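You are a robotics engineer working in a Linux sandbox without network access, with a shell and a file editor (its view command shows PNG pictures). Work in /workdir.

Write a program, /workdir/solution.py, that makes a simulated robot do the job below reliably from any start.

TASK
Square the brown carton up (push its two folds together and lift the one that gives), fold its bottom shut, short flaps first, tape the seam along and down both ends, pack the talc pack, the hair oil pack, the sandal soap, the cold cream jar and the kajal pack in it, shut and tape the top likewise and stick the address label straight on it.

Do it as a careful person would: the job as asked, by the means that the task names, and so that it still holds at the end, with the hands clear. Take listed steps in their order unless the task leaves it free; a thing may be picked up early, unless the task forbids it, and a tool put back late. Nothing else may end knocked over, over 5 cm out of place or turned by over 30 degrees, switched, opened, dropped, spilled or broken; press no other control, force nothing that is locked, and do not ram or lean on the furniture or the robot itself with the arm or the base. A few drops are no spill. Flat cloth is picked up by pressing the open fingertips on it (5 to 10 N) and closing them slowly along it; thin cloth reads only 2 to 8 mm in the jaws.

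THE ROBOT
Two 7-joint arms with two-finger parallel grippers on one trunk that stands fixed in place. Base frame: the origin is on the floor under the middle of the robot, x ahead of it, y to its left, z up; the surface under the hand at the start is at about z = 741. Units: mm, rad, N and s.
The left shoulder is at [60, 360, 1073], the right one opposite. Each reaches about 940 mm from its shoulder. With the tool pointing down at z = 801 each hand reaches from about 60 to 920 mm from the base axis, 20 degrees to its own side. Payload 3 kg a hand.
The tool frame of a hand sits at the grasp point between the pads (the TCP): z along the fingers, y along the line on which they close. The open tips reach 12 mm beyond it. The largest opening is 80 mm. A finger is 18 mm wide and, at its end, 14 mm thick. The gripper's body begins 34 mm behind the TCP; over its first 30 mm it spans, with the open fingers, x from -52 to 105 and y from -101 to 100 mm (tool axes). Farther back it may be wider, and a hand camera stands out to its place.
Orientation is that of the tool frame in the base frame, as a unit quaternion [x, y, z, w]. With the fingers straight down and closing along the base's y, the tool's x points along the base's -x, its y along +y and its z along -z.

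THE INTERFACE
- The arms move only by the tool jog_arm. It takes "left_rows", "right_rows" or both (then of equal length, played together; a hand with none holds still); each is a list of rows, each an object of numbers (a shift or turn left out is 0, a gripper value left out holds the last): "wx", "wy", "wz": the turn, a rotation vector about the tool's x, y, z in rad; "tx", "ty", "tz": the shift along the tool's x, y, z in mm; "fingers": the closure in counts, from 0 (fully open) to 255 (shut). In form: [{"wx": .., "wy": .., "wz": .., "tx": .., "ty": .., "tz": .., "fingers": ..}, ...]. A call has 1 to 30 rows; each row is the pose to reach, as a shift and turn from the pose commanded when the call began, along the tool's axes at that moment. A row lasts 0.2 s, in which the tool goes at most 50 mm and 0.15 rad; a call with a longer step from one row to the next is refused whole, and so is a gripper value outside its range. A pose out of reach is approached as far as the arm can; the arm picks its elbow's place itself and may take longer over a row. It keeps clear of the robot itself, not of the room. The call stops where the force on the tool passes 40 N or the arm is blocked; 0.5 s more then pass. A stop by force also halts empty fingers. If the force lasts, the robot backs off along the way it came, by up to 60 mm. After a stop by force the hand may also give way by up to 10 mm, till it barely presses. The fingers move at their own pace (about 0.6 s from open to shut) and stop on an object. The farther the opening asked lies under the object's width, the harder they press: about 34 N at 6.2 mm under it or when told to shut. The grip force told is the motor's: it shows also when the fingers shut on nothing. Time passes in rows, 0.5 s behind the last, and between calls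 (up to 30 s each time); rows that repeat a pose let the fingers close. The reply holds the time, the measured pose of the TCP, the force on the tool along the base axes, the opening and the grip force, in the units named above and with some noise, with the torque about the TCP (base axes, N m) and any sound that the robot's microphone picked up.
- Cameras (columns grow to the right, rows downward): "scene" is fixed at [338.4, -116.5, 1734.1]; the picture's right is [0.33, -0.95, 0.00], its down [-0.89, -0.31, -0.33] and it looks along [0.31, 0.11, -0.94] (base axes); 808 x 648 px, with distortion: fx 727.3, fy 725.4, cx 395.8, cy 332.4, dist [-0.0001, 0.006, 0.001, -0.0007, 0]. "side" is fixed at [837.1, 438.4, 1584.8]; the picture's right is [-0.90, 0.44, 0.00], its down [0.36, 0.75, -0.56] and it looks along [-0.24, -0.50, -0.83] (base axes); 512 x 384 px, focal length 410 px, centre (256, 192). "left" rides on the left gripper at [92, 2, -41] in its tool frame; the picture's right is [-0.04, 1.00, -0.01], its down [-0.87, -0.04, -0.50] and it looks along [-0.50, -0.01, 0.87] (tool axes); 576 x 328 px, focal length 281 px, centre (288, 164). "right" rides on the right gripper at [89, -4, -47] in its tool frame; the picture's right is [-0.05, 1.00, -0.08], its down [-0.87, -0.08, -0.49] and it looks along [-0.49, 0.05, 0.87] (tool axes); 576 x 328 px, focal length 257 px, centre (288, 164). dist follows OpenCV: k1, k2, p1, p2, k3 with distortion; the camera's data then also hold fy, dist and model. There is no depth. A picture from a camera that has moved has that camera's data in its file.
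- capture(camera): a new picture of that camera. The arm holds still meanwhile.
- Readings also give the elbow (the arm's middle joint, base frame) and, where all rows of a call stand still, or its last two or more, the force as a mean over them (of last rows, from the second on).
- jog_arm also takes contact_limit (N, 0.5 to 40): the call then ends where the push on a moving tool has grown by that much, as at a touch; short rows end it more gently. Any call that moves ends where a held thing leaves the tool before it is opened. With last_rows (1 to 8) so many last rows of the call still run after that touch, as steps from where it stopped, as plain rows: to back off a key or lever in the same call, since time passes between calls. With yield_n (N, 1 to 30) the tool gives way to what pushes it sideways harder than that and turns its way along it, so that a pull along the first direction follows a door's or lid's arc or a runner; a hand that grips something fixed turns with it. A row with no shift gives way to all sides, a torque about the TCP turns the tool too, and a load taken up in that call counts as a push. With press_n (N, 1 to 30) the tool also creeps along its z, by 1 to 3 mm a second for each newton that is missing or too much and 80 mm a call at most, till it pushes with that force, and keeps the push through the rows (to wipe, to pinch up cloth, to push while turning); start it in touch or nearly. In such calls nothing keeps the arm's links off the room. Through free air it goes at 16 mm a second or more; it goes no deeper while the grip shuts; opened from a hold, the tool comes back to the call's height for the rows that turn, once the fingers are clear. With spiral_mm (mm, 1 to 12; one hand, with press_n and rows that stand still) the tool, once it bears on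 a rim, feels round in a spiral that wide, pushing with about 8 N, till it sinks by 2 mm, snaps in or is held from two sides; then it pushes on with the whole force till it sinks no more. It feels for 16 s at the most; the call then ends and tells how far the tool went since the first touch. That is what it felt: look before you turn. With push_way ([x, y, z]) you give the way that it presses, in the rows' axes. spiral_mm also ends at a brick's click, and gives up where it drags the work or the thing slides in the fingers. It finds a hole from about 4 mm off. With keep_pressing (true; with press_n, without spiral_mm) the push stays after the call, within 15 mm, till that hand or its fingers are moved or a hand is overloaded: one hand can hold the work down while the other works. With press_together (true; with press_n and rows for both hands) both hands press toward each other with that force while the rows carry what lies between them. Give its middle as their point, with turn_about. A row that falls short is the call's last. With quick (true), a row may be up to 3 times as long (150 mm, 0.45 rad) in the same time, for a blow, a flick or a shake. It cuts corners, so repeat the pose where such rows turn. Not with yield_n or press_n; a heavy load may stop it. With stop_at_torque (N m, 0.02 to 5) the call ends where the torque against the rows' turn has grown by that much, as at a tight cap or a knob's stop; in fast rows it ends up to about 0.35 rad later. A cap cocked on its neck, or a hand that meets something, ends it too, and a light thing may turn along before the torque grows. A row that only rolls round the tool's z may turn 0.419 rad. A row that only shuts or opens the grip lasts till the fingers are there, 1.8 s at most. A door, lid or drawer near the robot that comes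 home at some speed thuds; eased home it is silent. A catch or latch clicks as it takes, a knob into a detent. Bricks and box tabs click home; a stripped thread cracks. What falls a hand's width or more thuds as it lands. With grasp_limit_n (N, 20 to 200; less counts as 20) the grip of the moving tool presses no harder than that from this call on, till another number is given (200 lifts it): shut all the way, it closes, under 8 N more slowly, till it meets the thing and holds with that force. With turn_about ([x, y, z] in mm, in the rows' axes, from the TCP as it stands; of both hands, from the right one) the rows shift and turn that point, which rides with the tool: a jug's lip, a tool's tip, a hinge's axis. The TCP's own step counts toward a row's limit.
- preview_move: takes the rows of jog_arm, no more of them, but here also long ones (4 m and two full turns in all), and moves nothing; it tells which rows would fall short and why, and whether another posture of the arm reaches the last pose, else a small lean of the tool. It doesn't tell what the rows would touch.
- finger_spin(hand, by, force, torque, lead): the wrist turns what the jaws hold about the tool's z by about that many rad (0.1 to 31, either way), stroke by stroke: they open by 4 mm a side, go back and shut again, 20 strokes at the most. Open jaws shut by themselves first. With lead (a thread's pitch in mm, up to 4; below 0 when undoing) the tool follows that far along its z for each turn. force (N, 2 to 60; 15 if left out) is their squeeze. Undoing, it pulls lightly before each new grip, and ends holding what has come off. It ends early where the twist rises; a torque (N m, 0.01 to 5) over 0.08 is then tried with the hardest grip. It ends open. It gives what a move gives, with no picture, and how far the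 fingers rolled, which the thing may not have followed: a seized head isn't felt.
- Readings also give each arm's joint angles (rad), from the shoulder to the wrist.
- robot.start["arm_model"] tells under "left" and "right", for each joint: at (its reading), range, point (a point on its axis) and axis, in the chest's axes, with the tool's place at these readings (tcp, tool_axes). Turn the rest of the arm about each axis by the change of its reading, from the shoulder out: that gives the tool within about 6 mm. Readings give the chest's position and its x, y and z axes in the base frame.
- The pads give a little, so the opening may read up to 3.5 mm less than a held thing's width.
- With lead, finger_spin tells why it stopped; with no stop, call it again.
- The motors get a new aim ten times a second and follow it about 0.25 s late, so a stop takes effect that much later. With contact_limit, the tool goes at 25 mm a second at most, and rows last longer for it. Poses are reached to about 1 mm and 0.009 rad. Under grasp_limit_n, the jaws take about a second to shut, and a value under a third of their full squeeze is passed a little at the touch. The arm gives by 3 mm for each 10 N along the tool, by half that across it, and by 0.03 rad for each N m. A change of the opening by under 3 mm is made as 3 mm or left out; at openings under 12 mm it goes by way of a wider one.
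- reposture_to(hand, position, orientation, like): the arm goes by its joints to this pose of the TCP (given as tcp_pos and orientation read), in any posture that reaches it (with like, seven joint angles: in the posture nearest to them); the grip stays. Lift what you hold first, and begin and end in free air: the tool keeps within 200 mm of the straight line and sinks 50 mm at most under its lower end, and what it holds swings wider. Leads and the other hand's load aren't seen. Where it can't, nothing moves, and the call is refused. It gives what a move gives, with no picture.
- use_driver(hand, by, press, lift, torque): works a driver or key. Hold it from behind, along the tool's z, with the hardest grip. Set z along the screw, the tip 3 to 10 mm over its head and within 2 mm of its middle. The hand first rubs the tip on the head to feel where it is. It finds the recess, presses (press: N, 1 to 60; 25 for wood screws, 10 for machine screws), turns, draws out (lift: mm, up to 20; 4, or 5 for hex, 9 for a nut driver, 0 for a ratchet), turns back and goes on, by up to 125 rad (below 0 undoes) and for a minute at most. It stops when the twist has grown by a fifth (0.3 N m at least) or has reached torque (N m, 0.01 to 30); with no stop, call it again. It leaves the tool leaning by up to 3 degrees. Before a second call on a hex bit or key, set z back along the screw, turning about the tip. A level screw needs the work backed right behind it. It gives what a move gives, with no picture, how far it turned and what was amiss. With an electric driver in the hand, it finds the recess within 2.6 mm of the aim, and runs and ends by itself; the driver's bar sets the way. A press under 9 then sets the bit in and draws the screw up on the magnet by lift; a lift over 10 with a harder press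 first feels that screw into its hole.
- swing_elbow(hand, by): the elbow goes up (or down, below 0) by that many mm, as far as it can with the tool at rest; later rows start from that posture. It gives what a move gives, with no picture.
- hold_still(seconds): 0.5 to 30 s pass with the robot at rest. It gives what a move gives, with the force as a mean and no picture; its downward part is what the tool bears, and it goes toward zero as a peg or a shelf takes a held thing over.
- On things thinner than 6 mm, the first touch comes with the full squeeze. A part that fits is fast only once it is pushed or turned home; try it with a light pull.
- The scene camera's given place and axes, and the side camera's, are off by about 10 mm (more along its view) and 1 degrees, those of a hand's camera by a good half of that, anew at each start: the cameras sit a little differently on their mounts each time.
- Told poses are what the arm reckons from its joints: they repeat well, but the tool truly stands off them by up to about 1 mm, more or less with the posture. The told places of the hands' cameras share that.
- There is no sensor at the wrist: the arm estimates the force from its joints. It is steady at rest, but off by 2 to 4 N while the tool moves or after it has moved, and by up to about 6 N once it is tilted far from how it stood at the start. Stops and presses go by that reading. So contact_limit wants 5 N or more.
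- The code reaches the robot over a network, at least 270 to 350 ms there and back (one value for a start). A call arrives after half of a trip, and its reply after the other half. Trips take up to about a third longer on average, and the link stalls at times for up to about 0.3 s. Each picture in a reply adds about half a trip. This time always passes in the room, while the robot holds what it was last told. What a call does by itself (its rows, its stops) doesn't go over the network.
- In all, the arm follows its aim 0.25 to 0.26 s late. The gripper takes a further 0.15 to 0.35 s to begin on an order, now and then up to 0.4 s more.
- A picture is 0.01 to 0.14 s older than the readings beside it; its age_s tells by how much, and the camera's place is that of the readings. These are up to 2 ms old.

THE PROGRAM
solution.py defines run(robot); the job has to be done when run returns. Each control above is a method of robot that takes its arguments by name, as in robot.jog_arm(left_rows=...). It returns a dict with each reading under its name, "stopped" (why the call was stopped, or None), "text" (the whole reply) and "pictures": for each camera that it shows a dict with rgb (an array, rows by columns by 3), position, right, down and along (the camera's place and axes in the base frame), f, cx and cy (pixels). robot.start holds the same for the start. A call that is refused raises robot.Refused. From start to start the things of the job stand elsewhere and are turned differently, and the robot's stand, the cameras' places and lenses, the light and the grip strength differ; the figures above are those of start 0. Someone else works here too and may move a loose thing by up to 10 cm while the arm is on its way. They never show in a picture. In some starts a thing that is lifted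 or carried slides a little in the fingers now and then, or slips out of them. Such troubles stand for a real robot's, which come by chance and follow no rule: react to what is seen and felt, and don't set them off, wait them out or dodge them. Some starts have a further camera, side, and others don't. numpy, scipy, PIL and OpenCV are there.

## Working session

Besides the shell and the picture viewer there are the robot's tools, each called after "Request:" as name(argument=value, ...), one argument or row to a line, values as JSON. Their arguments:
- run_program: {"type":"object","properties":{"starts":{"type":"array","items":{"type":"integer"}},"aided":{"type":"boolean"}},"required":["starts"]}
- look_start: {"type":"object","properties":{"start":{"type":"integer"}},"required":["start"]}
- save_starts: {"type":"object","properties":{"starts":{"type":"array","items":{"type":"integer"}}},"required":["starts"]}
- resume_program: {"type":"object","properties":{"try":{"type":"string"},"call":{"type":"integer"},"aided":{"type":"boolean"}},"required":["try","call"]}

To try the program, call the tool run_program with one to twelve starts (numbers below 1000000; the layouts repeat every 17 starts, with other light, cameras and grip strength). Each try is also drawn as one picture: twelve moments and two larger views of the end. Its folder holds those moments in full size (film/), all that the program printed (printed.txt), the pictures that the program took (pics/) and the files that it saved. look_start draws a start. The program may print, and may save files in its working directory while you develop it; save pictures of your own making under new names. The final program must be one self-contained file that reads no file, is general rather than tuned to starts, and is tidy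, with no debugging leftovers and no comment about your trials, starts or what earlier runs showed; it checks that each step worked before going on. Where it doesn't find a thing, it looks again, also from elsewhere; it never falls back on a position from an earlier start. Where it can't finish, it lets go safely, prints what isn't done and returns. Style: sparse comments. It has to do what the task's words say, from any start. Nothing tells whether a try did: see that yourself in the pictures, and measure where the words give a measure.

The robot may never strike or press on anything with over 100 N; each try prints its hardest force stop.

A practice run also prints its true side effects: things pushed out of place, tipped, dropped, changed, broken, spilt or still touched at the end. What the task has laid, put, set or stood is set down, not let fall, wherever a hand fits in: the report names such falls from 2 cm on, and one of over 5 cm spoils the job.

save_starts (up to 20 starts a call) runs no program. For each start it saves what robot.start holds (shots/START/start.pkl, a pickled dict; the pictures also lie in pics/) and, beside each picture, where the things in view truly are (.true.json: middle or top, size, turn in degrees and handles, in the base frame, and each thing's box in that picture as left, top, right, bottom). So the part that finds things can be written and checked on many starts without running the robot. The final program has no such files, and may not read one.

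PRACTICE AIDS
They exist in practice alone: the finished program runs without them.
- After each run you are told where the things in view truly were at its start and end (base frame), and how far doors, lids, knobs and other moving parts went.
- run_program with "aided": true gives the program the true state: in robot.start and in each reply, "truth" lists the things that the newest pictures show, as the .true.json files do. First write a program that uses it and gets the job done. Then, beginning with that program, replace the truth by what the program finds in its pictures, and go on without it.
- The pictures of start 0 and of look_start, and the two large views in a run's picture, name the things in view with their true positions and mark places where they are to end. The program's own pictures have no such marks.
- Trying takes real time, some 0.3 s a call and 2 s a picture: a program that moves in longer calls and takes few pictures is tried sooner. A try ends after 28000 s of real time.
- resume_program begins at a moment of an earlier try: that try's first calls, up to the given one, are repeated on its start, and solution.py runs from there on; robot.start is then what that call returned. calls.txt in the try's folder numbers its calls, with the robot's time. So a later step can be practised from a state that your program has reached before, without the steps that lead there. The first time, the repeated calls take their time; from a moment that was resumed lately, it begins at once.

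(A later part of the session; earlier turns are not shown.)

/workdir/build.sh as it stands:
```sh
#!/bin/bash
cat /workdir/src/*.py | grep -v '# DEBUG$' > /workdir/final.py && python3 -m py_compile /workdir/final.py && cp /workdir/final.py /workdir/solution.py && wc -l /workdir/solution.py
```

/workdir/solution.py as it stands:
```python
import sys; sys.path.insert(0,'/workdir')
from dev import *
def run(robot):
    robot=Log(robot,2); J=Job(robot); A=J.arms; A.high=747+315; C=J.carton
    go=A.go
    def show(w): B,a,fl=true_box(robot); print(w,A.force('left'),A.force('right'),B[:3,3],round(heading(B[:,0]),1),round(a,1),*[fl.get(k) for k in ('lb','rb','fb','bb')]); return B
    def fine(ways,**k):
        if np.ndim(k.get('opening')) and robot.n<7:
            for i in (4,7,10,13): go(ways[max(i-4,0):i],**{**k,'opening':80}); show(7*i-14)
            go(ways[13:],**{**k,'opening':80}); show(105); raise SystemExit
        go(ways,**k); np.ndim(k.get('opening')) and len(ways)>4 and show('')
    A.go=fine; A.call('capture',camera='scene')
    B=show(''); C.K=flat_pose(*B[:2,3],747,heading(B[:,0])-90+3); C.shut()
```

View /workdir/v/a.png

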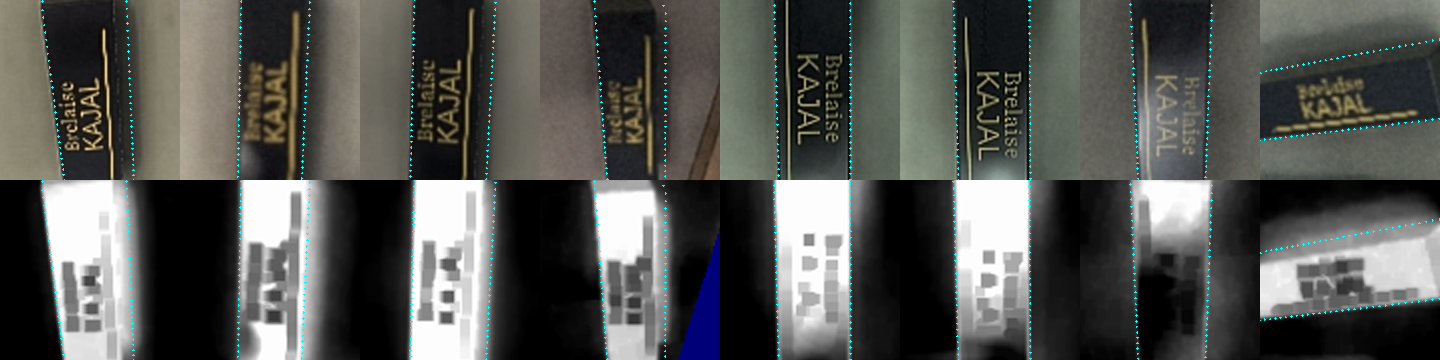

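```bash
cd /workdir && ./build.sh && wc -l solution.py && ls runs | tail -20
```

```text
1720 /workdir/solution.py
1720 solution.py
091_start188
091_start191
091_start193
091_start194
091_start197
091_start198
092_start306
092_start309
092_start318
092_start319
093_start309
094_start309
095_start309
096_start309
097_start309
098_start309
099_start309
100_start309
101_start309
102_start309
```

Request:
run_program(
  starts=[401,404,408,409,410,411,412,415],
)

```text
start 401: the program ran to its end; ended at 1624 s after 683 calls; force stops 0; side effects: none; picture: runs/103_start401/film.png
truly, at the start (base frame, mm): brown carton middle [721.0, -199.0, 744.0], turned -64.0 degrees; talc pack middle [601.0, 55.0, 757.0], turned 178.0 degrees; brown carton inside top [683.0, -218.0, 820.0], turned -64.0 degrees; hair oil pack middle [744.0, 24.0, 760.0], turned -99.0 degrees; sandal soap middle [639.0, -43.0, 755.0], turned -102.0 degrees; cold cream jar middle [717.0, 139.0, 759.0], turned -98.0 degrees; kajal pack middle [878.0, 26.0, 752.0], turned -158.0 degrees; address label middle [817.0, 159.0, 817.0], turned -75.0 degrees; brown carton front bottom flap middle [643.0, -237.0, 744.0], turned to 0.0 degrees (shut 90.0, open 0.0); brown carton left bottom flap middle [631.0, -203.0, 750.0], turned to 0.0 degrees (shut 90.0, open 0.0); brown carton back bottom flap middle [707.0, -372.0, 753.0], turned to 0.0 degrees (shut 90.0, open 0.0); label feeder middle [842.0, 166.0, 779.0], turned -75.0 degrees; brown carton right bottom flap middle [726.0, -402.0, 746.0], turned to -0.0 degrees (shut 90.0, open 0.0); brown carton left wall middle [706.0, -168.0, 750.0], turned to 2.0 degrees (shut 90.0, open 0.0); brown carton back wall middle [785.0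, -335.0, 753.0], turned to 178.0 degrees (shut 90.0, open 0.0); brown carton right wall middle [800.0, -367.0, 746.0], turned to 2.0 degrees (shut 90.0, open 0.0)
truly, at the end (base frame, mm): brown carton middle [655.0, -164.0, 792.0], turned -9.0 degrees; talc pack middle [715.0, -250.0, 764.0], turned -101.0 degrees; brown carton inside top [644.0, -240.0, 750.0], turned -9.0 degrees; hair oil pack middle [576.0, -218.0, 767.0], turned -101.0 degrees; sandal soap middle [641.0, -232.0, 759.0], turned 81.0 degrees; cold cream jar middle [639.0, -229.0, 789.0], turned -39.0 degrees; kajal pack middle [702.0, -248.0, 789.0], turned -101.0 degrees; address label middle [651.0, -208.0, 842.0], turned -99.0 degrees; brown carton back top flap middle [638.0, -279.0, 840.0], turned to 90.2 degrees (shut 90.0, open 0.0); brown carton left top flap middle [571.0, -229.0, 836.0], turned to 89.9 degrees (shut 90.0, open 0.0); brown carton back wall middle [632.0, -316.0, 792.0], turned to 90.2 degrees (shut 90.0, open 0.0); brown carton left wall middle [533.0, -223.0, 792.0], turned to 89.8 degrees (shut 90.0, open 0.0); green nail polish middle [667.0, 723.0, 780.0], turned -75.0 degrees
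truly, parts that move: brown carton front bottom flap turns from 90 (shut) to 0 (open) degrees: 0 at the start, 0 to 90.3 on the way, 90 at the end; brown carton left bottom flap turns from 90 (shut) to 0 (open) degrees: 0 at the start, 0 to 102.3 on the way, 89.7 at the end; brown carton back bottom flap turns from 90 (shut) to 0 (open) degrees: 0 at the start, 0 to 90.3 on the way, 90 at the end; brown carton right bottom flap turns from 90 (shut) to 0 (open) degrees: -0 at the start, -0 to 103.7 on the way, 89.7 at the end; brown carton left wall turns from 90 (shut) to 0 (open) degrees: 2 at the start, 2 to 100.4 on the way, 89.8 at the end; brown carton back wall turns from 90 (shut) to 0 (open) degrees: 178 at the start, 48 to 178 on the way, 90.2 at the end; brown carton right wall turns from 90 (shut) to 0 (open) degrees: 2 at the start, 2 to 132 on the way, 89.8 at the end; brown carton left top flap turns from 90 (shut) to 0 (open) degrees: 0 at the start, -42.5 to 103.3 on the way, 89.9 at the end
The parcel is packed, taped and labelled.

start 404: the program ran to its end; ended at 1550 s after 691 calls; force stops 0; side effects: none; picture: runs/103_start404/film.png
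truly, at the start (base frame, mm): brown carton middle [754.0, -189.0, 735.0], turned -78.0 degrees; talc pack middle [846.0, -1.0, 747.0], turned -8.0 degrees; brown carton inside top [713.0, -197.0, 811.0], turned -78.0 degrees; hair oil pack middle [584.0, 14.0, 750.0], turned 125.0 degrees; sandal soap middle [597.0, 115.0, 746.0], turned 62.0 degrees; cold cream jar middle [683.0, 210.0, 751.0], turned -65.0 degrees; kajal pack middle [746.0, -17.0, 742.0], turned -84.0 degrees; address label middle [827.0, 122.0, 808.0], turned -84.0 degrees; brown carton back bottom flap middle [701.0, -353.0, 744.0], turned to 0.0 degrees (shut 90.0, open 0.0); brown carton front bottom flap middle [670.0, -207.0, 735.0], turned to 0.0 degrees (shut 90.0, open 0.0); brown carton left bottom flap middle [666.0, -171.0, 741.0], turned to 0.0 degrees (shut 90.0, open 0.0); brown carton right bottom flap middle [712.0, -387.0, 737.0], turned to -0.0 degrees (shut 90.0, open 0.0); brown carton back wall middle [785.0, -335.0, 744.0], turned to 178.0 degrees (shut 90.0, open 0.0); brown carton left wall middle [747.0, -154.0, 741.0], turned to 2.0 degrees (shut 90.0, open 0.0); label feeder middle [853.0, 125.0, 770.0], turned -84.0 degrees
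truly, at the end (base frame, mm): brown carton middle [660.0, -163.0, 783.0], turned -9.0 degrees; talc pack middle [717.0, -249.0, 754.0], turned 79.0 degrees; brown carton inside top [648.0, -239.0, 741.0], turned -9.0 degrees; hair oil pack middle [581.0, -218.0, 757.0], turned -101.0 degrees; sandal soap middle [646.0, -231.0, 749.0], turned 81.0 degrees; cold cream jar middle [643.0, -228.0, 780.0], turned -26.0 degrees; kajal pack middle [709.0, -247.0, 778.0], turned 80.0 degrees; address label middle [658.0, -208.0, 833.0], turned -99.0 degrees; brown carton back top flap middle [643.0, -278.0, 831.0], turned to 90.2 degrees (shut 90.0, open 0.0); brown carton left top flap middle [576.0, -228.0, 827.0], turned to 89.9 degrees (shut 90.0, open 0.0); brown carton back wall middle [637.0, -315.0, 783.0], turned to 90.3 degrees (shut 90.0, open 0.0); brown carton left wall middle [538.0, -222.0, 783.0], turned to 89.7 degrees (shut 90.0, open 0.0)
truly, parts that move: brown carton back bottom flap turns from 90 (shut) to 0 (open) degrees: 0 at the start, 0 to 90.2 on the way, 90 at the end; brown carton front bottom flap turns from 90 (shut) to 0 (open) degrees: 0 at the start, 0 to 90.3 on the way, 90 at the end; brown carton left bottom flap turns from 90 (shut) to 0 (open) degrees: 0 at the start, 0 to 101.4 on the way, 89.7 at the end; brown carton right bottom flap turns from 90 (shut) to 0 (open) degrees: -0 at the start, -0 to 102.8 on the way, 89.7 at the end; brown carton back wall turns from 90 (shut) to 0 (open) degrees: 178 at the start, 47.8 to 178 on the way, 90.3 at the end; brown carton left wall turns from 90 (shut) to 0 (open) degrees: 2 at the start, 2 to 132.2 on the way, 89.7 at the end; brown carton left top flap turns from 90 (shut) to 0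 (open) degrees: 0 at the start, -34 to 99.9 on the way, 89.9 at the end; brown carton front top flap turns from 90 (shut) to 0 (open) degrees: 0 at the start, -34.5 to 90.3 on the way, 90.2 at the end
Trying to square the carton up: a move was stopped: stopped in row 9 (right hand): the force on the tool changed by as much as was asked; the commanded pose now lies on the row's line, as far along as the tool got.
Trying to square the carton up: what the right hand held has slipped out.
Trying to pack the hair oil pack: what the right hand held has slipped out.
The parcel is packed, taped and labelled.

start 408: the program ran to its end; ended at 1460 s after 631 calls; force stops 0; side effects: none; picture: runs/103_start408/film.png
truly, at the start (base frame, mm): brown carton middle [653.0, -157.0, 743.0], turned -77.0 degrees; talc pack middle [709.0, 51.0, 756.0], turned -160.0 degrees; brown carton inside top [612.0, -167.0, 820.0], turned -77.0 degrees; hair oil pack middle [850.0, 19.0, 759.0], turned 152.0 degrees; sandal soap middle [587.0, 30.0, 754.0], turned -2.0 degrees; cold cream jar middle [589.0, 223.0, 757.0], turned 78.0 degrees; kajal pack middle [625.0, 121.0, 751.0], turned 98.0 degrees; address label middle [821.0, 178.0, 816.0], turned -95.0 degrees; brown carton back bottom flap middle [603.0, -323.0, 752.0], turned to 0.0 degrees (shut 90.0, open 0.0); brown carton front bottom flap middle [569.0, -177.0, 743.0], turned to 0.0 degrees (shut 90.0, open 0.0); brown carton left bottom flap middle [565.0, -142.0, 750.0], turned to 0.0 degrees (shut 90.0, open 0.0); brown carton back wall middle [687.0, -303.0, 752.0], turned to 178.0 degrees (shut 90.0, open 0.0); brown carton left wall middle [645.0, -123.0, 750.0], turned to 2.0 degrees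 (shut 90.0, open 0.0); brown carton back top flap middle [771.0, -284.0, 752.0], turned to 0.0 degrees (shut 90.0, open 0.0); brown carton front top flap middle [737.0, -138.0, 743.0], turned to 0.0 degrees (shut 90.0, open 0.0); brown carton left top flap middle [725.0, -104.0, 750.0], turned to 0.0 degrees (shut 90.0, open 0.0)
truly, at the end (base frame, mm): brown carton middle [650.0, -163.0, 791.0], turned -8.0 degrees; talc pack middle [709.0, -247.0, 763.0], turned -100.0 degrees; brown carton inside top [639.0, -239.0, 749.0], turned -8.0 degrees; hair oil pack middle [571.0, -218.0, 766.0], turned -100.0 degrees; sandal soap middle [635.0, -231.0, 758.0], turned 81.0 degrees; cold cream jar middle [634.0, -228.0, 787.0], turned 118.0 degrees; kajal pack middle [698.0, -245.0, 787.0], turned 79.0 degrees; address label middle [647.0, -206.0, 841.0], turned -98.0 degrees; brown carton back top flap middle [635.0, -277.0, 839.0], turned to 90.2 degrees (shut 90.0, open 0.0); brown carton left top flap middle [567.0, -228.0, 836.0], turned to 89.9 degrees (shut 90.0, open 0.0); brown carton back wall middle [629.0, -315.0, 791.0], turned to 90.8 degrees (shut 90.0, open 0.0); brown carton left wall middle [529.0, -223.0, 791.0], turned to 89.2 degrees (shut 90.0, open 0.0)
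truly, parts that move: brown carton back bottom flap turns from 90 (shut) to 0 (open) degrees: 0 at the start, 0 to 90.3 on the way, 90 at the end; brown carton front bottom flap turns from 90 (shut) to 0 (open) degrees: 0 at the start, 0 to 90.3 on the way, 90 at the end; brown carton left bottom flap turns from 90 (shut) to 0 (open) degrees: 0 at the start, 0 to 103 on the way, 89.7 at the end; brown carton back wall turns from 90 (shut) to 0 (open) degrees: 178 at the start, 47.6 to 178 on the way, 90.8 at the end; brown carton left wall turns from 90 (shut) to 0 (open) degrees: 2 at the start, 2 to 132.4 on the way, 89.2 at the end; brown carton back top flap turns from 90 (shut) to 0 (open) degrees: 0 at the start, -44.4 to 90.3 on the way, 90.2 at the end; brown carton front top flap turns from 90 (shut) to 0 (open) degrees: 0 at the start, -35.5 to 90.3 on the way, 90.2 at the end; brown carton left top flap turns from 90 (shut) to 0 (open) degrees: 0 at the start, -34.3 to 105 on the way, 89.9 at the end
The parcel is packed, taped and labelled.

start 409: the program ran to its end; ended at 1635 s after 695 calls; force stops 0; side effects: none; picture: runs/103_start409/film.png
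truly, at the start (base frame, mm): brown carton middle [730.0, -171.0, 732.0], turned -84.0 degrees; talc pack middle [906.0, -96.0, 745.0], turned -91.0 degrees; brown carton inside top [688.0, -176.0, 809.0], turned -84.0 degrees; hair oil pack middle [843.0, 7.0, 748.0], turned 5.0 degrees; sandal soap middle [692.0, -9.0, 744.0], turned -82.0 degrees; cold cream jar middle [642.0, 178.0, 748.0], turned 56.0 degrees; kajal pack middle [582.0, 21.0, 740.0], turned -159.0 degrees; address label middle [830.0, 134.0, 805.0], turned -91.0 degrees; brown carton front bottom flap middle [644.0, -180.0, 732.0], turned to 0.0 degrees (shut 90.0, open 0.0); brown carton left bottom flap middle [644.0, -145.0, 739.0], turned to 0.0 degrees (shut 90.0, open 0.0); brown carton back bottom flap middle [661.0, -329.0, 741.0], turned to 0.0 degrees (shut 90.0, open 0.0); brown carton right bottom flap middle [668.0, -364.0, 735.0], turned to -0.0 degrees (shut 90.0, open 0.0); label feeder middle [856.0, 133.0, 768.0], turned -91.0 degrees; brown carton left wall middle [726.0, -136.0, 739.0], turned to 2.0 degrees (shut 90.0, open 0.0); brown carton back wall middle [747.0, -320.0, 741.0], turned to 178.0 degrees (shut 90.0, open 0.0); brown carton right wall middle [750.0, -355.0, 735.0], turned to 2.0 degrees (shut 90.0, open 0.0)
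truly, at the end (base frame, mm): brown carton middle [656.0, -164.0, 780.0], turned -9.0 degrees; talc pack middle [715.0, -249.0, 752.0], turned 79.0 degrees; brown carton inside top [644.0, -240.0, 738.0], turned -9.0 degrees; hair oil pack middle [576.0, -216.0, 755.0], turned 81.0 degrees; sandal soap middle [641.0, -225.0, 747.0], turned 81.0 degrees; cold cream jar middle [643.0, -223.0, 778.0], turned 94.0 degrees; kajal pack middle [704.0, -244.0, 777.0], turned -100.0 degrees; address label middle [650.0, -207.0, 830.0], turned -98.0 degrees; brown carton back top flap middle [639.0, -278.0, 828.0], turned to 90.2 degrees (shut 90.0, open 0.0); brown carton left top flap middle [572.0, -229.0, 825.0], turned to 89.9 degrees (shut 90.0, open 0.0); brown carton back wall middle [633.0, -316.0, 780.0], turned to 90.3 degrees (shut 90.0, open 0.0); brown carton left wall middle [534.0, -223.0, 780.0], turned to 89.7 degrees (shut 90.0, open 0.0); red tape gun middle [734.0, -581.0, 759.0], turned 65.0 degrees
truly, parts that move: brown carton front bottom flap turns from 90 (shut) to 0 (open) degrees: 0 at the start, 0 to 90.3 on the way, 90 at the end; brown carton left bottom flap turns from 90 (shut) to 0 (open) degrees: 0 at the start, 0 to 103.5 on the way, 89.7 at the end; brown carton back bottom flap turns from 90 (shut) to 0 (open) degrees: 0 at the start, 0 to 90.3 on the way, 90 at the end; brown carton right bottom flap turns from 90 (shut) to 0 (open) degrees: -0 at the start, -0 to 100.9 on the way, 89.7 at the end; brown carton left wall turns from 90 (shut) to 0 (open) degrees: 2 at the start, 2 to 98.6 on the way, 89.7 at the end; brown carton back wall turns from 90 (shut) to 0 (open) degrees: 178 at the start, 48.2 to 178 on the way, 90.3 at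 the end; brown carton right wall turns from 90 (shut) to 0 (open) degrees: 2 at the start, 2 to 131.8 on the way, 89.7 at the end; brown carton left top flap turns from 90 (shut) to 0 (open) degrees: 0 at the start, -34.5 to 102.6 on the way, 89.9 at the end
The parcel is packed, taped and labelled.

start 410: the program ran to its end; ended at 1596 s after 696 calls; force stops 0; side effects: none; picture: runs/103_start410/film.png
truly, at the start (base frame, mm): brown carton middle [727.0, -17.0, 732.0], turned -100.0 degrees; talc pack middle [886.0, 201.0, 744.0], turned -164.0 degrees; brown carton inside top [685.0, -10.0, 809.0], turned -100.0 degrees; hair oil pack middle [556.0, 155.0, 747.0], turned -70.0 degrees; sandal soap middle [542.0, 331.0, 743.0], turned 0.0 degrees; cold cream jar middle [632.0, 384.0, 748.0], turned 25.0 degrees; kajal pack middle [672.0, 253.0, 740.0], turned 150.0 degrees; address label middle [774.0, 313.0, 805.0], turned -83.0 degrees; brown carton back bottom flap middle [616.0, -150.0, 741.0], turned to 0.0 degrees (shut 90.0, open 0.0); brown carton right bottom flap middle [614.0, -185.0, 735.0], turned to -0.0 degrees (shut 90.0, open 0.0); brown carton front bottom flap middle [642.0, -3.0, 732.0], turned to 0.0 degrees (shut 90.0, open 0.0); brown carton left bottom flap middle [652.0, 31.0, 739.0], turned to 0.0 degrees (shut 90.0, open 0.0); brown carton back wall middle [701.0, -165.0, 741.0], turned to 178.0 degrees (shut 90.0, open 0.0); brown carton right wall middle [695.0, -200.0, 735.0], turned to 2.0 degrees (shut 90.0, open 0.0); brown carton left wall middle [733.0, 17.0, 739.0], turned to 2.0 degrees (shut 90.0, open 0.0); label feeder middle [800.0, 316.0, 768.0], turned -83.0 degrees
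truly, at the end (base frame, mm): brown carton middle [655.0, -128.0, 780.0], turned -8.0 degrees; talc pack middle [715.0, -210.0, 752.0], turned -94.0 degrees; brown carton inside top [644.0, -204.0, 738.0], turned -8.0 degrees; hair oil pack middle [577.0, -184.0, 754.0], turned -101.0 degrees; sandal soap middle [640.0, -193.0, 746.0], turned 81.0 degrees; cold cream jar middle [638.0, -190.0, 777.0], turned 44.0 degrees; kajal pack middle [702.0, -209.0, 775.0], turned -100.0 degrees; address label middle [648.0, -175.0, 830.0], turned -98.0 degrees; brown carton back top flap middle [640.0, -242.0, 828.0], turned to 90.2 degrees (shut 90.0, open 0.0); brown carton back wall middle [635.0, -280.0, 780.0], turned to 90.8 degrees (shut 90.0, open 0.0); brown carton left top flap middle [572.0, -193.0, 825.0], turned to 89.9 degrees (shut 90.0, open 0.0); brown carton left wall middle [534.0, -188.0, 780.0], turned to 89.2 degrees (shut 90.0, open 0.0)
truly, parts that move: brown carton back bottom flap turns from 90 (shut) to 0 (open) degrees: 0 at the start, 0 to 90.3 on the way, 90 at the end; brown carton right bottom flap turns from 90 (shut) to 0 (open) degrees: -0 at the start, -0 to 103.5 on the way, 89.7 at the end; brown carton front bottom flap turns from 90 (shut) to 0 (open) degrees: 0 at the start, 0 to 90.3 on the way, 90 at the end; brown carton left bottom flap turns from 90 (shut) to 0 (open) degrees: 0 at the start, 0 to 102.4 on the way, 89.7 at the end; brown carton back wall turns from 90 (shut) to 0 (open) degrees: 178 at the start, 47.8 to 178 on the way, 90.8 at the end; brown carton right wall turns from 90 (shut) to 0 (open) degrees: 2 at the start, 2 to 132.2 on the way, 89.2 at the end; brown carton left wall turns from 90 (shut) to 0 (open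) degrees: 2 at the start, 2 to 132.2 on the way, 89.2 at the end; brown carton left top flap turns from 90 (shut) to 0 (open) degrees: 0 at the start, -34.3 to 102.2 on the way, 89.9 at the end
The parcel is packed, taped and labelled.

start 411: the program ran to its end; ended at 1550 s after 674 calls; force stops 0; side effects: none; picture: runs/103_start411/film.png
truly, at the start (base frame, mm): brown carton middle [694.0, -178.0, 748.0], turned -99.0 degrees; talc pack middle [885.0, -43.0, 761.0], turned 102.0 degrees; brown carton inside top [652.0, -172.0, 825.0], turned -99.0 degrees; hair oil pack middle [642.0, 95.0, 764.0], turned -75.0 degrees; sandal soap middle [745.0, 52.0, 760.0], turned 32.0 degrees; cold cream jar middle [572.0, 109.0, 763.0], turned -142.0 degrees; kajal pack middle [554.0, -25.0, 756.0], turned -102.0 degrees; address label middle [851.0, 180.0, 822.0], turned -93.0 degrees; brown carton back bottom flap middle [586.0, -313.0, 757.0], turned to 0.0 degrees (shut 90.0, open 0.0); brown carton right bottom flap middle [584.0, -348.0, 751.0], turned to -0.0 degrees (shut 90.0, open 0.0); brown carton back wall middle [671.0, -326.0, 757.0], turned to 178.0 degrees (shut 90.0, open 0.0); brown carton right wall middle [665.0, -361.0, 751.0], turned to 2.0 degrees (shut 90.0, open 0.0); brown carton front bottom flap middle [609.0, -165.0, 748.0], turned to 0.0 degrees (shut 90.0, open 0.0); brown carton left bottom flap middle [618.0, -131.0, 755.0], turned to 0.0 degrees (shut 90.0, open 0.0); label feeder middle [877.0, 178.0, 784.0], turned -93.0 degrees; brown carton left wall middle [699.0, -144.0, 755.0], turned to 2.0 degrees (shut 90.0, open 0.0)
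truly, at the end (base frame, mm): brown carton middle [657.0, -164.0, 796.0], turned -9.0 degrees; talc pack middle [714.0, -249.0, 768.0], turned -100.0 degrees; brown carton inside top [644.0, -240.0, 754.0], turned -9.0 degrees; hair oil pack middle [576.0, -217.0, 771.0], turned -101.0 degrees; sandal soap middle [641.0, -230.0, 763.0], turned 81.0 degrees; kajal pack middle [701.0, -246.0, 792.0], turned -101.0 degrees; address label middle [652.0, -208.0, 847.0], turned -99.0 degrees; brown carton back top flap middle [638.0, -278.0, 845.0], turned to 90.2 degrees (shut 90.0, open 0.0); brown carton left top flap middle [572.0, -228.0, 841.0], turned to 89.9 degrees (shut 90.0, open 0.0); brown carton back wall middle [632.0, -316.0, 797.0], turned to 90.2 degrees (shut 90.0, open 0.0); brown carton left wall middle [534.0, -222.0, 797.0], turned to 89.8 degrees (shut 90.0, open 0.0)
truly, parts that move: brown carton back bottom flap turns from 90 (shut) to 0 (open) degrees: 0 at the start, 0 to 90.3 on the way, 90 at the end; brown carton right bottom flap turns from 90 (shut) to 0 (open) degrees: -0 at the start, -0 to 100.2 on the way, 89.7 at the end; brown carton back wall turns from 90 (shut) to 0 (open) degrees: 178 at the start, 47.7 to 178 on the way, 90.2 at the end; brown carton right wall turns from 90 (shut) to 0 (open) degrees: 2 at the start, 2 to 132.3 on the way, 89.8 at the end; brown carton front bottom flap turns from 90 (shut) to 0 (open) degrees: 0 at the start, 0 to 90.3 on the way, 90 at the end; brown carton left bottom flap turns from 90 (shut) to 0 (open) degrees: 0 at the start, 0 to 100.3 on the way, 89.7 at the end; brown carton left wall turns from 90 (shut) to 0 (open) degrees: 2 at the start, 2 to 100.9 on the way, 89.8 at the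 end; brown carton left top flap turns from 90 (shut) to 0 (open) degrees: 0 at the start, -33.8 to 102.5 on the way, 89.9 at the end
The parcel is packed, taped and labelled.

start 412: the program ran to its end; ended at 1503 s after 672 calls; force stops 0; side effects: none; picture: runs/103_start412/film.png
truly, at the start (base frame, mm): brown carton middle [670.0, -121.0, 737.0], turned -79.0 degrees; talc pack middle [907.0, 118.0, 749.0], turned -110.0 degrees; brown carton inside top [628.0, -128.0, 813.0], turned -79.0 degrees; hair oil pack middle [716.0, 118.0, 752.0], turned 161.0 degrees; sandal soap middle [595.0, 196.0, 748.0], turned 97.0 degrees; cold cream jar middle [675.0, 288.0, 751.0], turned -22.0 degrees; kajal pack middle [595.0, 92.0, 745.0], turned -94.0 degrees; address label middle [817.0, 278.0, 810.0], turned -76.0 degrees; brown carton back bottom flap middle [613.0, -284.0, 746.0], turned to 0.0 degrees (shut 90.0, open 0.0); brown carton front bottom flap middle [585.0, -137.0, 737.0], turned to 0.0 degrees (shut 90.0, open 0.0); brown carton left bottom flap middle [582.0, -101.0, 743.0], turned to 0.0 degrees (shut 90.0, open 0.0); brown carton right bottom flap middle [623.0, -318.0, 739.0], turned to -0.0 degrees (shut 90.0, open 0.0); brown carton back wall middle [698.0, -268.0, 746.0], turned to 178.0 degrees (shut 90.0, open 0.0); brown carton left wall middle [663.0, -86.0, 743.0], turned to 2.0 degrees (shut 90.0, open 0.0); brown carton right wall middle [704.0, -303.0, 739.0], turned to 2.0 degrees (shut 90.0, open 0.0); brown carton back top flap middle [782.0, -252.0, 746.0], turned to 0.0 degrees (shut 90.0, open 0.0)
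truly, at the end (base frame, mm): brown carton middle [656.0, -163.0, 785.0], turned -9.0 degrees; talc pack middle [712.0, -250.0, 756.0], turned -101.0 degrees; brown carton inside top [644.0, -239.0, 743.0], turned -9.0 degrees; hair oil pack middle [576.0, -217.0, 759.0], turned -101.0 degrees; sandal soap middle [639.0, -230.0, 751.0], turned 80.0 degrees; kajal pack middle [701.0, -248.0, 780.0], turned 79.0 degrees; address label middle [649.0, -209.0, 835.0], turned -99.0 degrees; brown carton back top flap middle [638.0, -277.0, 833.0], turned to 90.2 degrees (shut 90.0, open 0.0); brown carton left top flap middle [571.0, -227.0, 829.0], turned to 89.9 degrees (shut 90.0, open 0.0); brown carton back wall middle [632.0, -315.0, 785.0], turned to 90.2 degrees (shut 90.0, open 0.0); brown carton left wall middle [533.0, -222.0, 785.0], turned to 89.8 degrees (shut 90.0, open 0.0)
truly, parts that move: brown carton back bottom flap turns from 90 (shut) to 0 (open) degrees: 0 at the start, 0 to 90.3 on the way, 90 at the end; brown carton front bottom flap turns from 90 (shut) to 0 (open) degrees: 0 at the start, 0 to 90.3 on the way, 90 at the end; brown carton left bottom flap turns from 90 (shut) to 0 (open) degrees: 0 at the start, 0 to 102.5 on the way, 89.7 at the end; brown carton right bottom flap turns from 90 (shut) to 0 (open) degrees: -0 at the start, -0 to 103.4 on the way, 89.7 at the end; brown carton back wall turns from 90 (shut) to 0 (open) degrees: 178 at the start, 48.4 to 178 on the way, 90.2 at the end; brown carton left wall turns from 90 (shut) to 0 (open) degrees: 2 at the start, 2 to 100.3 on the way, 89.8 at the end; brown carton right wall turns from 90 (shut) to 0 (open) degrees: 2 at the start, 2 to 131.6 on the way, 89.8 at the end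; brown carton back top flap turns from 90 (shut) to 0 (open) degrees: 0 at the start, -43.2 to 90.3 on the way, 90.2 at the end
The parcel is packed, taped and labelled.

start 415: the program ran to its end; ended at 1612 s after 727 calls; force stops 0; side effects: none; picture: runs/103_start415/film.png
truly, at the start (base frame, mm): brown carton middle [765.0, -148.0, 737.0], turned -85.0 degrees; talc pack middle [827.0, 97.0, 750.0], turned -69.0 degrees; brown carton inside top [723.0, -152.0, 813.0], turned -85.0 degrees; hair oil pack middle [616.0, 118.0, 753.0], turned -37.0 degrees; sandal soap middle [632.0, 276.0, 748.0], turned -76.0 degrees; cold cream jar middle [728.0, 206.0, 753.0], turned 129.0 degrees; kajal pack middle [648.0, 29.0, 745.0], turned 6.0 degrees; address label middle [844.0, 243.0, 810.0], turned -75.0 degrees; brown carton back bottom flap middle [692.0, -305.0, 746.0], turned to 0.0 degrees (shut 90.0, open 0.0); brown carton front bottom flap middle [679.0, -155.0, 737.0], turned to 0.0 degrees (shut 90.0, open 0.0); brown carton left bottom flap middle [680.0, -120.0, 743.0], turned to 0.0 degrees (shut 90.0, open 0.0); brown carton back wall middle [778.0, -298.0, 746.0], turned to 178.0 degrees (shut 90.0, open 0.0); brown carton left wall middle [762.0, -113.0, 743.0], turned to 2.0 degrees (shut 90.0, open 0.0); brown carton back top flap middle [864.0, -290.0, 746.0], turned to 0.0 degrees (shut 90.0, open 0.0); brown carton front top flap middle [851.0, -141.0, 737.0], turned to 0.0 degrees (shut 90.0, open 0.0); brown carton left top flap middle [844.0, -106.0, 743.0], turned to 0.0 degrees (shut 90.0, open 0.0)
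truly, at the end (base frame, mm): brown carton middle [657.0, -163.0, 785.0], turned -9.0 degrees; talc pack middle [719.0, -234.0, 757.0], turned 80.0 degrees; brown carton inside top [646.0, -239.0, 743.0], turned -9.0 degrees; hair oil pack middle [579.0, -212.0, 760.0], turned 80.0 degrees; sandal soap middle [646.0, -222.0, 752.0], turned -98.0 degrees; cold cream jar middle [644.0, -218.0, 783.0], turned 168.0 degrees; kajal pack middle [705.0, -231.0, 782.0], turned 79.0 degrees; address label middle [655.0, -209.0, 835.0], turned -98.0 degrees; brown carton back top flap middle [643.0, -278.0, 833.0], turned to 90.2 degrees (shut 90.0, open 0.0); brown carton left top flap middle [575.0, -228.0, 829.0], turned to 89.9 degrees (shut 90.0, open 0.0); brown carton back wall middle [637.0, -316.0, 785.0], turned to 91.3 degrees (shut 90.0, open 0.0); brown carton left wall middle [537.0, -223.0, 785.0], turned to 88.7 degrees (shut 90.0, open 0.0)
truly, parts that move: brown carton back bottom flap turns from 90 (shut) to 0 (open) degrees: 0 at the start, 0 to 90.3 on the way, 90 at the end; brown carton front bottom flap turns from 90 (shut) to 0 (open) degrees: 0 at the start, 0 to 90.3 on the way, 90 at the end; brown carton left bottom flap turns from 90 (shut) to 0 (open) degrees: 0 at the start, 0 to 102.5 on the way, 89.7 at the end; brown carton back wall turns from 90 (shut) to 0 (open) degrees: 178 at the start, 47.6 to 178 on the way, 91.3 at the end; brown carton left wall turns from 90 (shut) to 0 (open) degrees: 2 at the start, 2 to 132.4 on the way, 88.7 at the end; brown carton back top flap turns from 90 (shut) to 0 (open) degrees: 0 at the start, -43.8 to 90.3 on the way, 90.2 at the end; brown carton front top flap turns from 90 (shut) to 0 (open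) degrees: 0 at the start, -35 to 90.3 on the way, 90.2 at the end; brown carton left top flap turns from 90 (shut) to 0 (open) degrees: 0 at the start, -34.5 to 104.5 on the way, 89.9 at the end
Trying to pack the talc pack: the left hand has missed its hold.
Trying to pack the talc pack: what the right hand held has slipped out.
The parcel is packed, taped and labelled.
```

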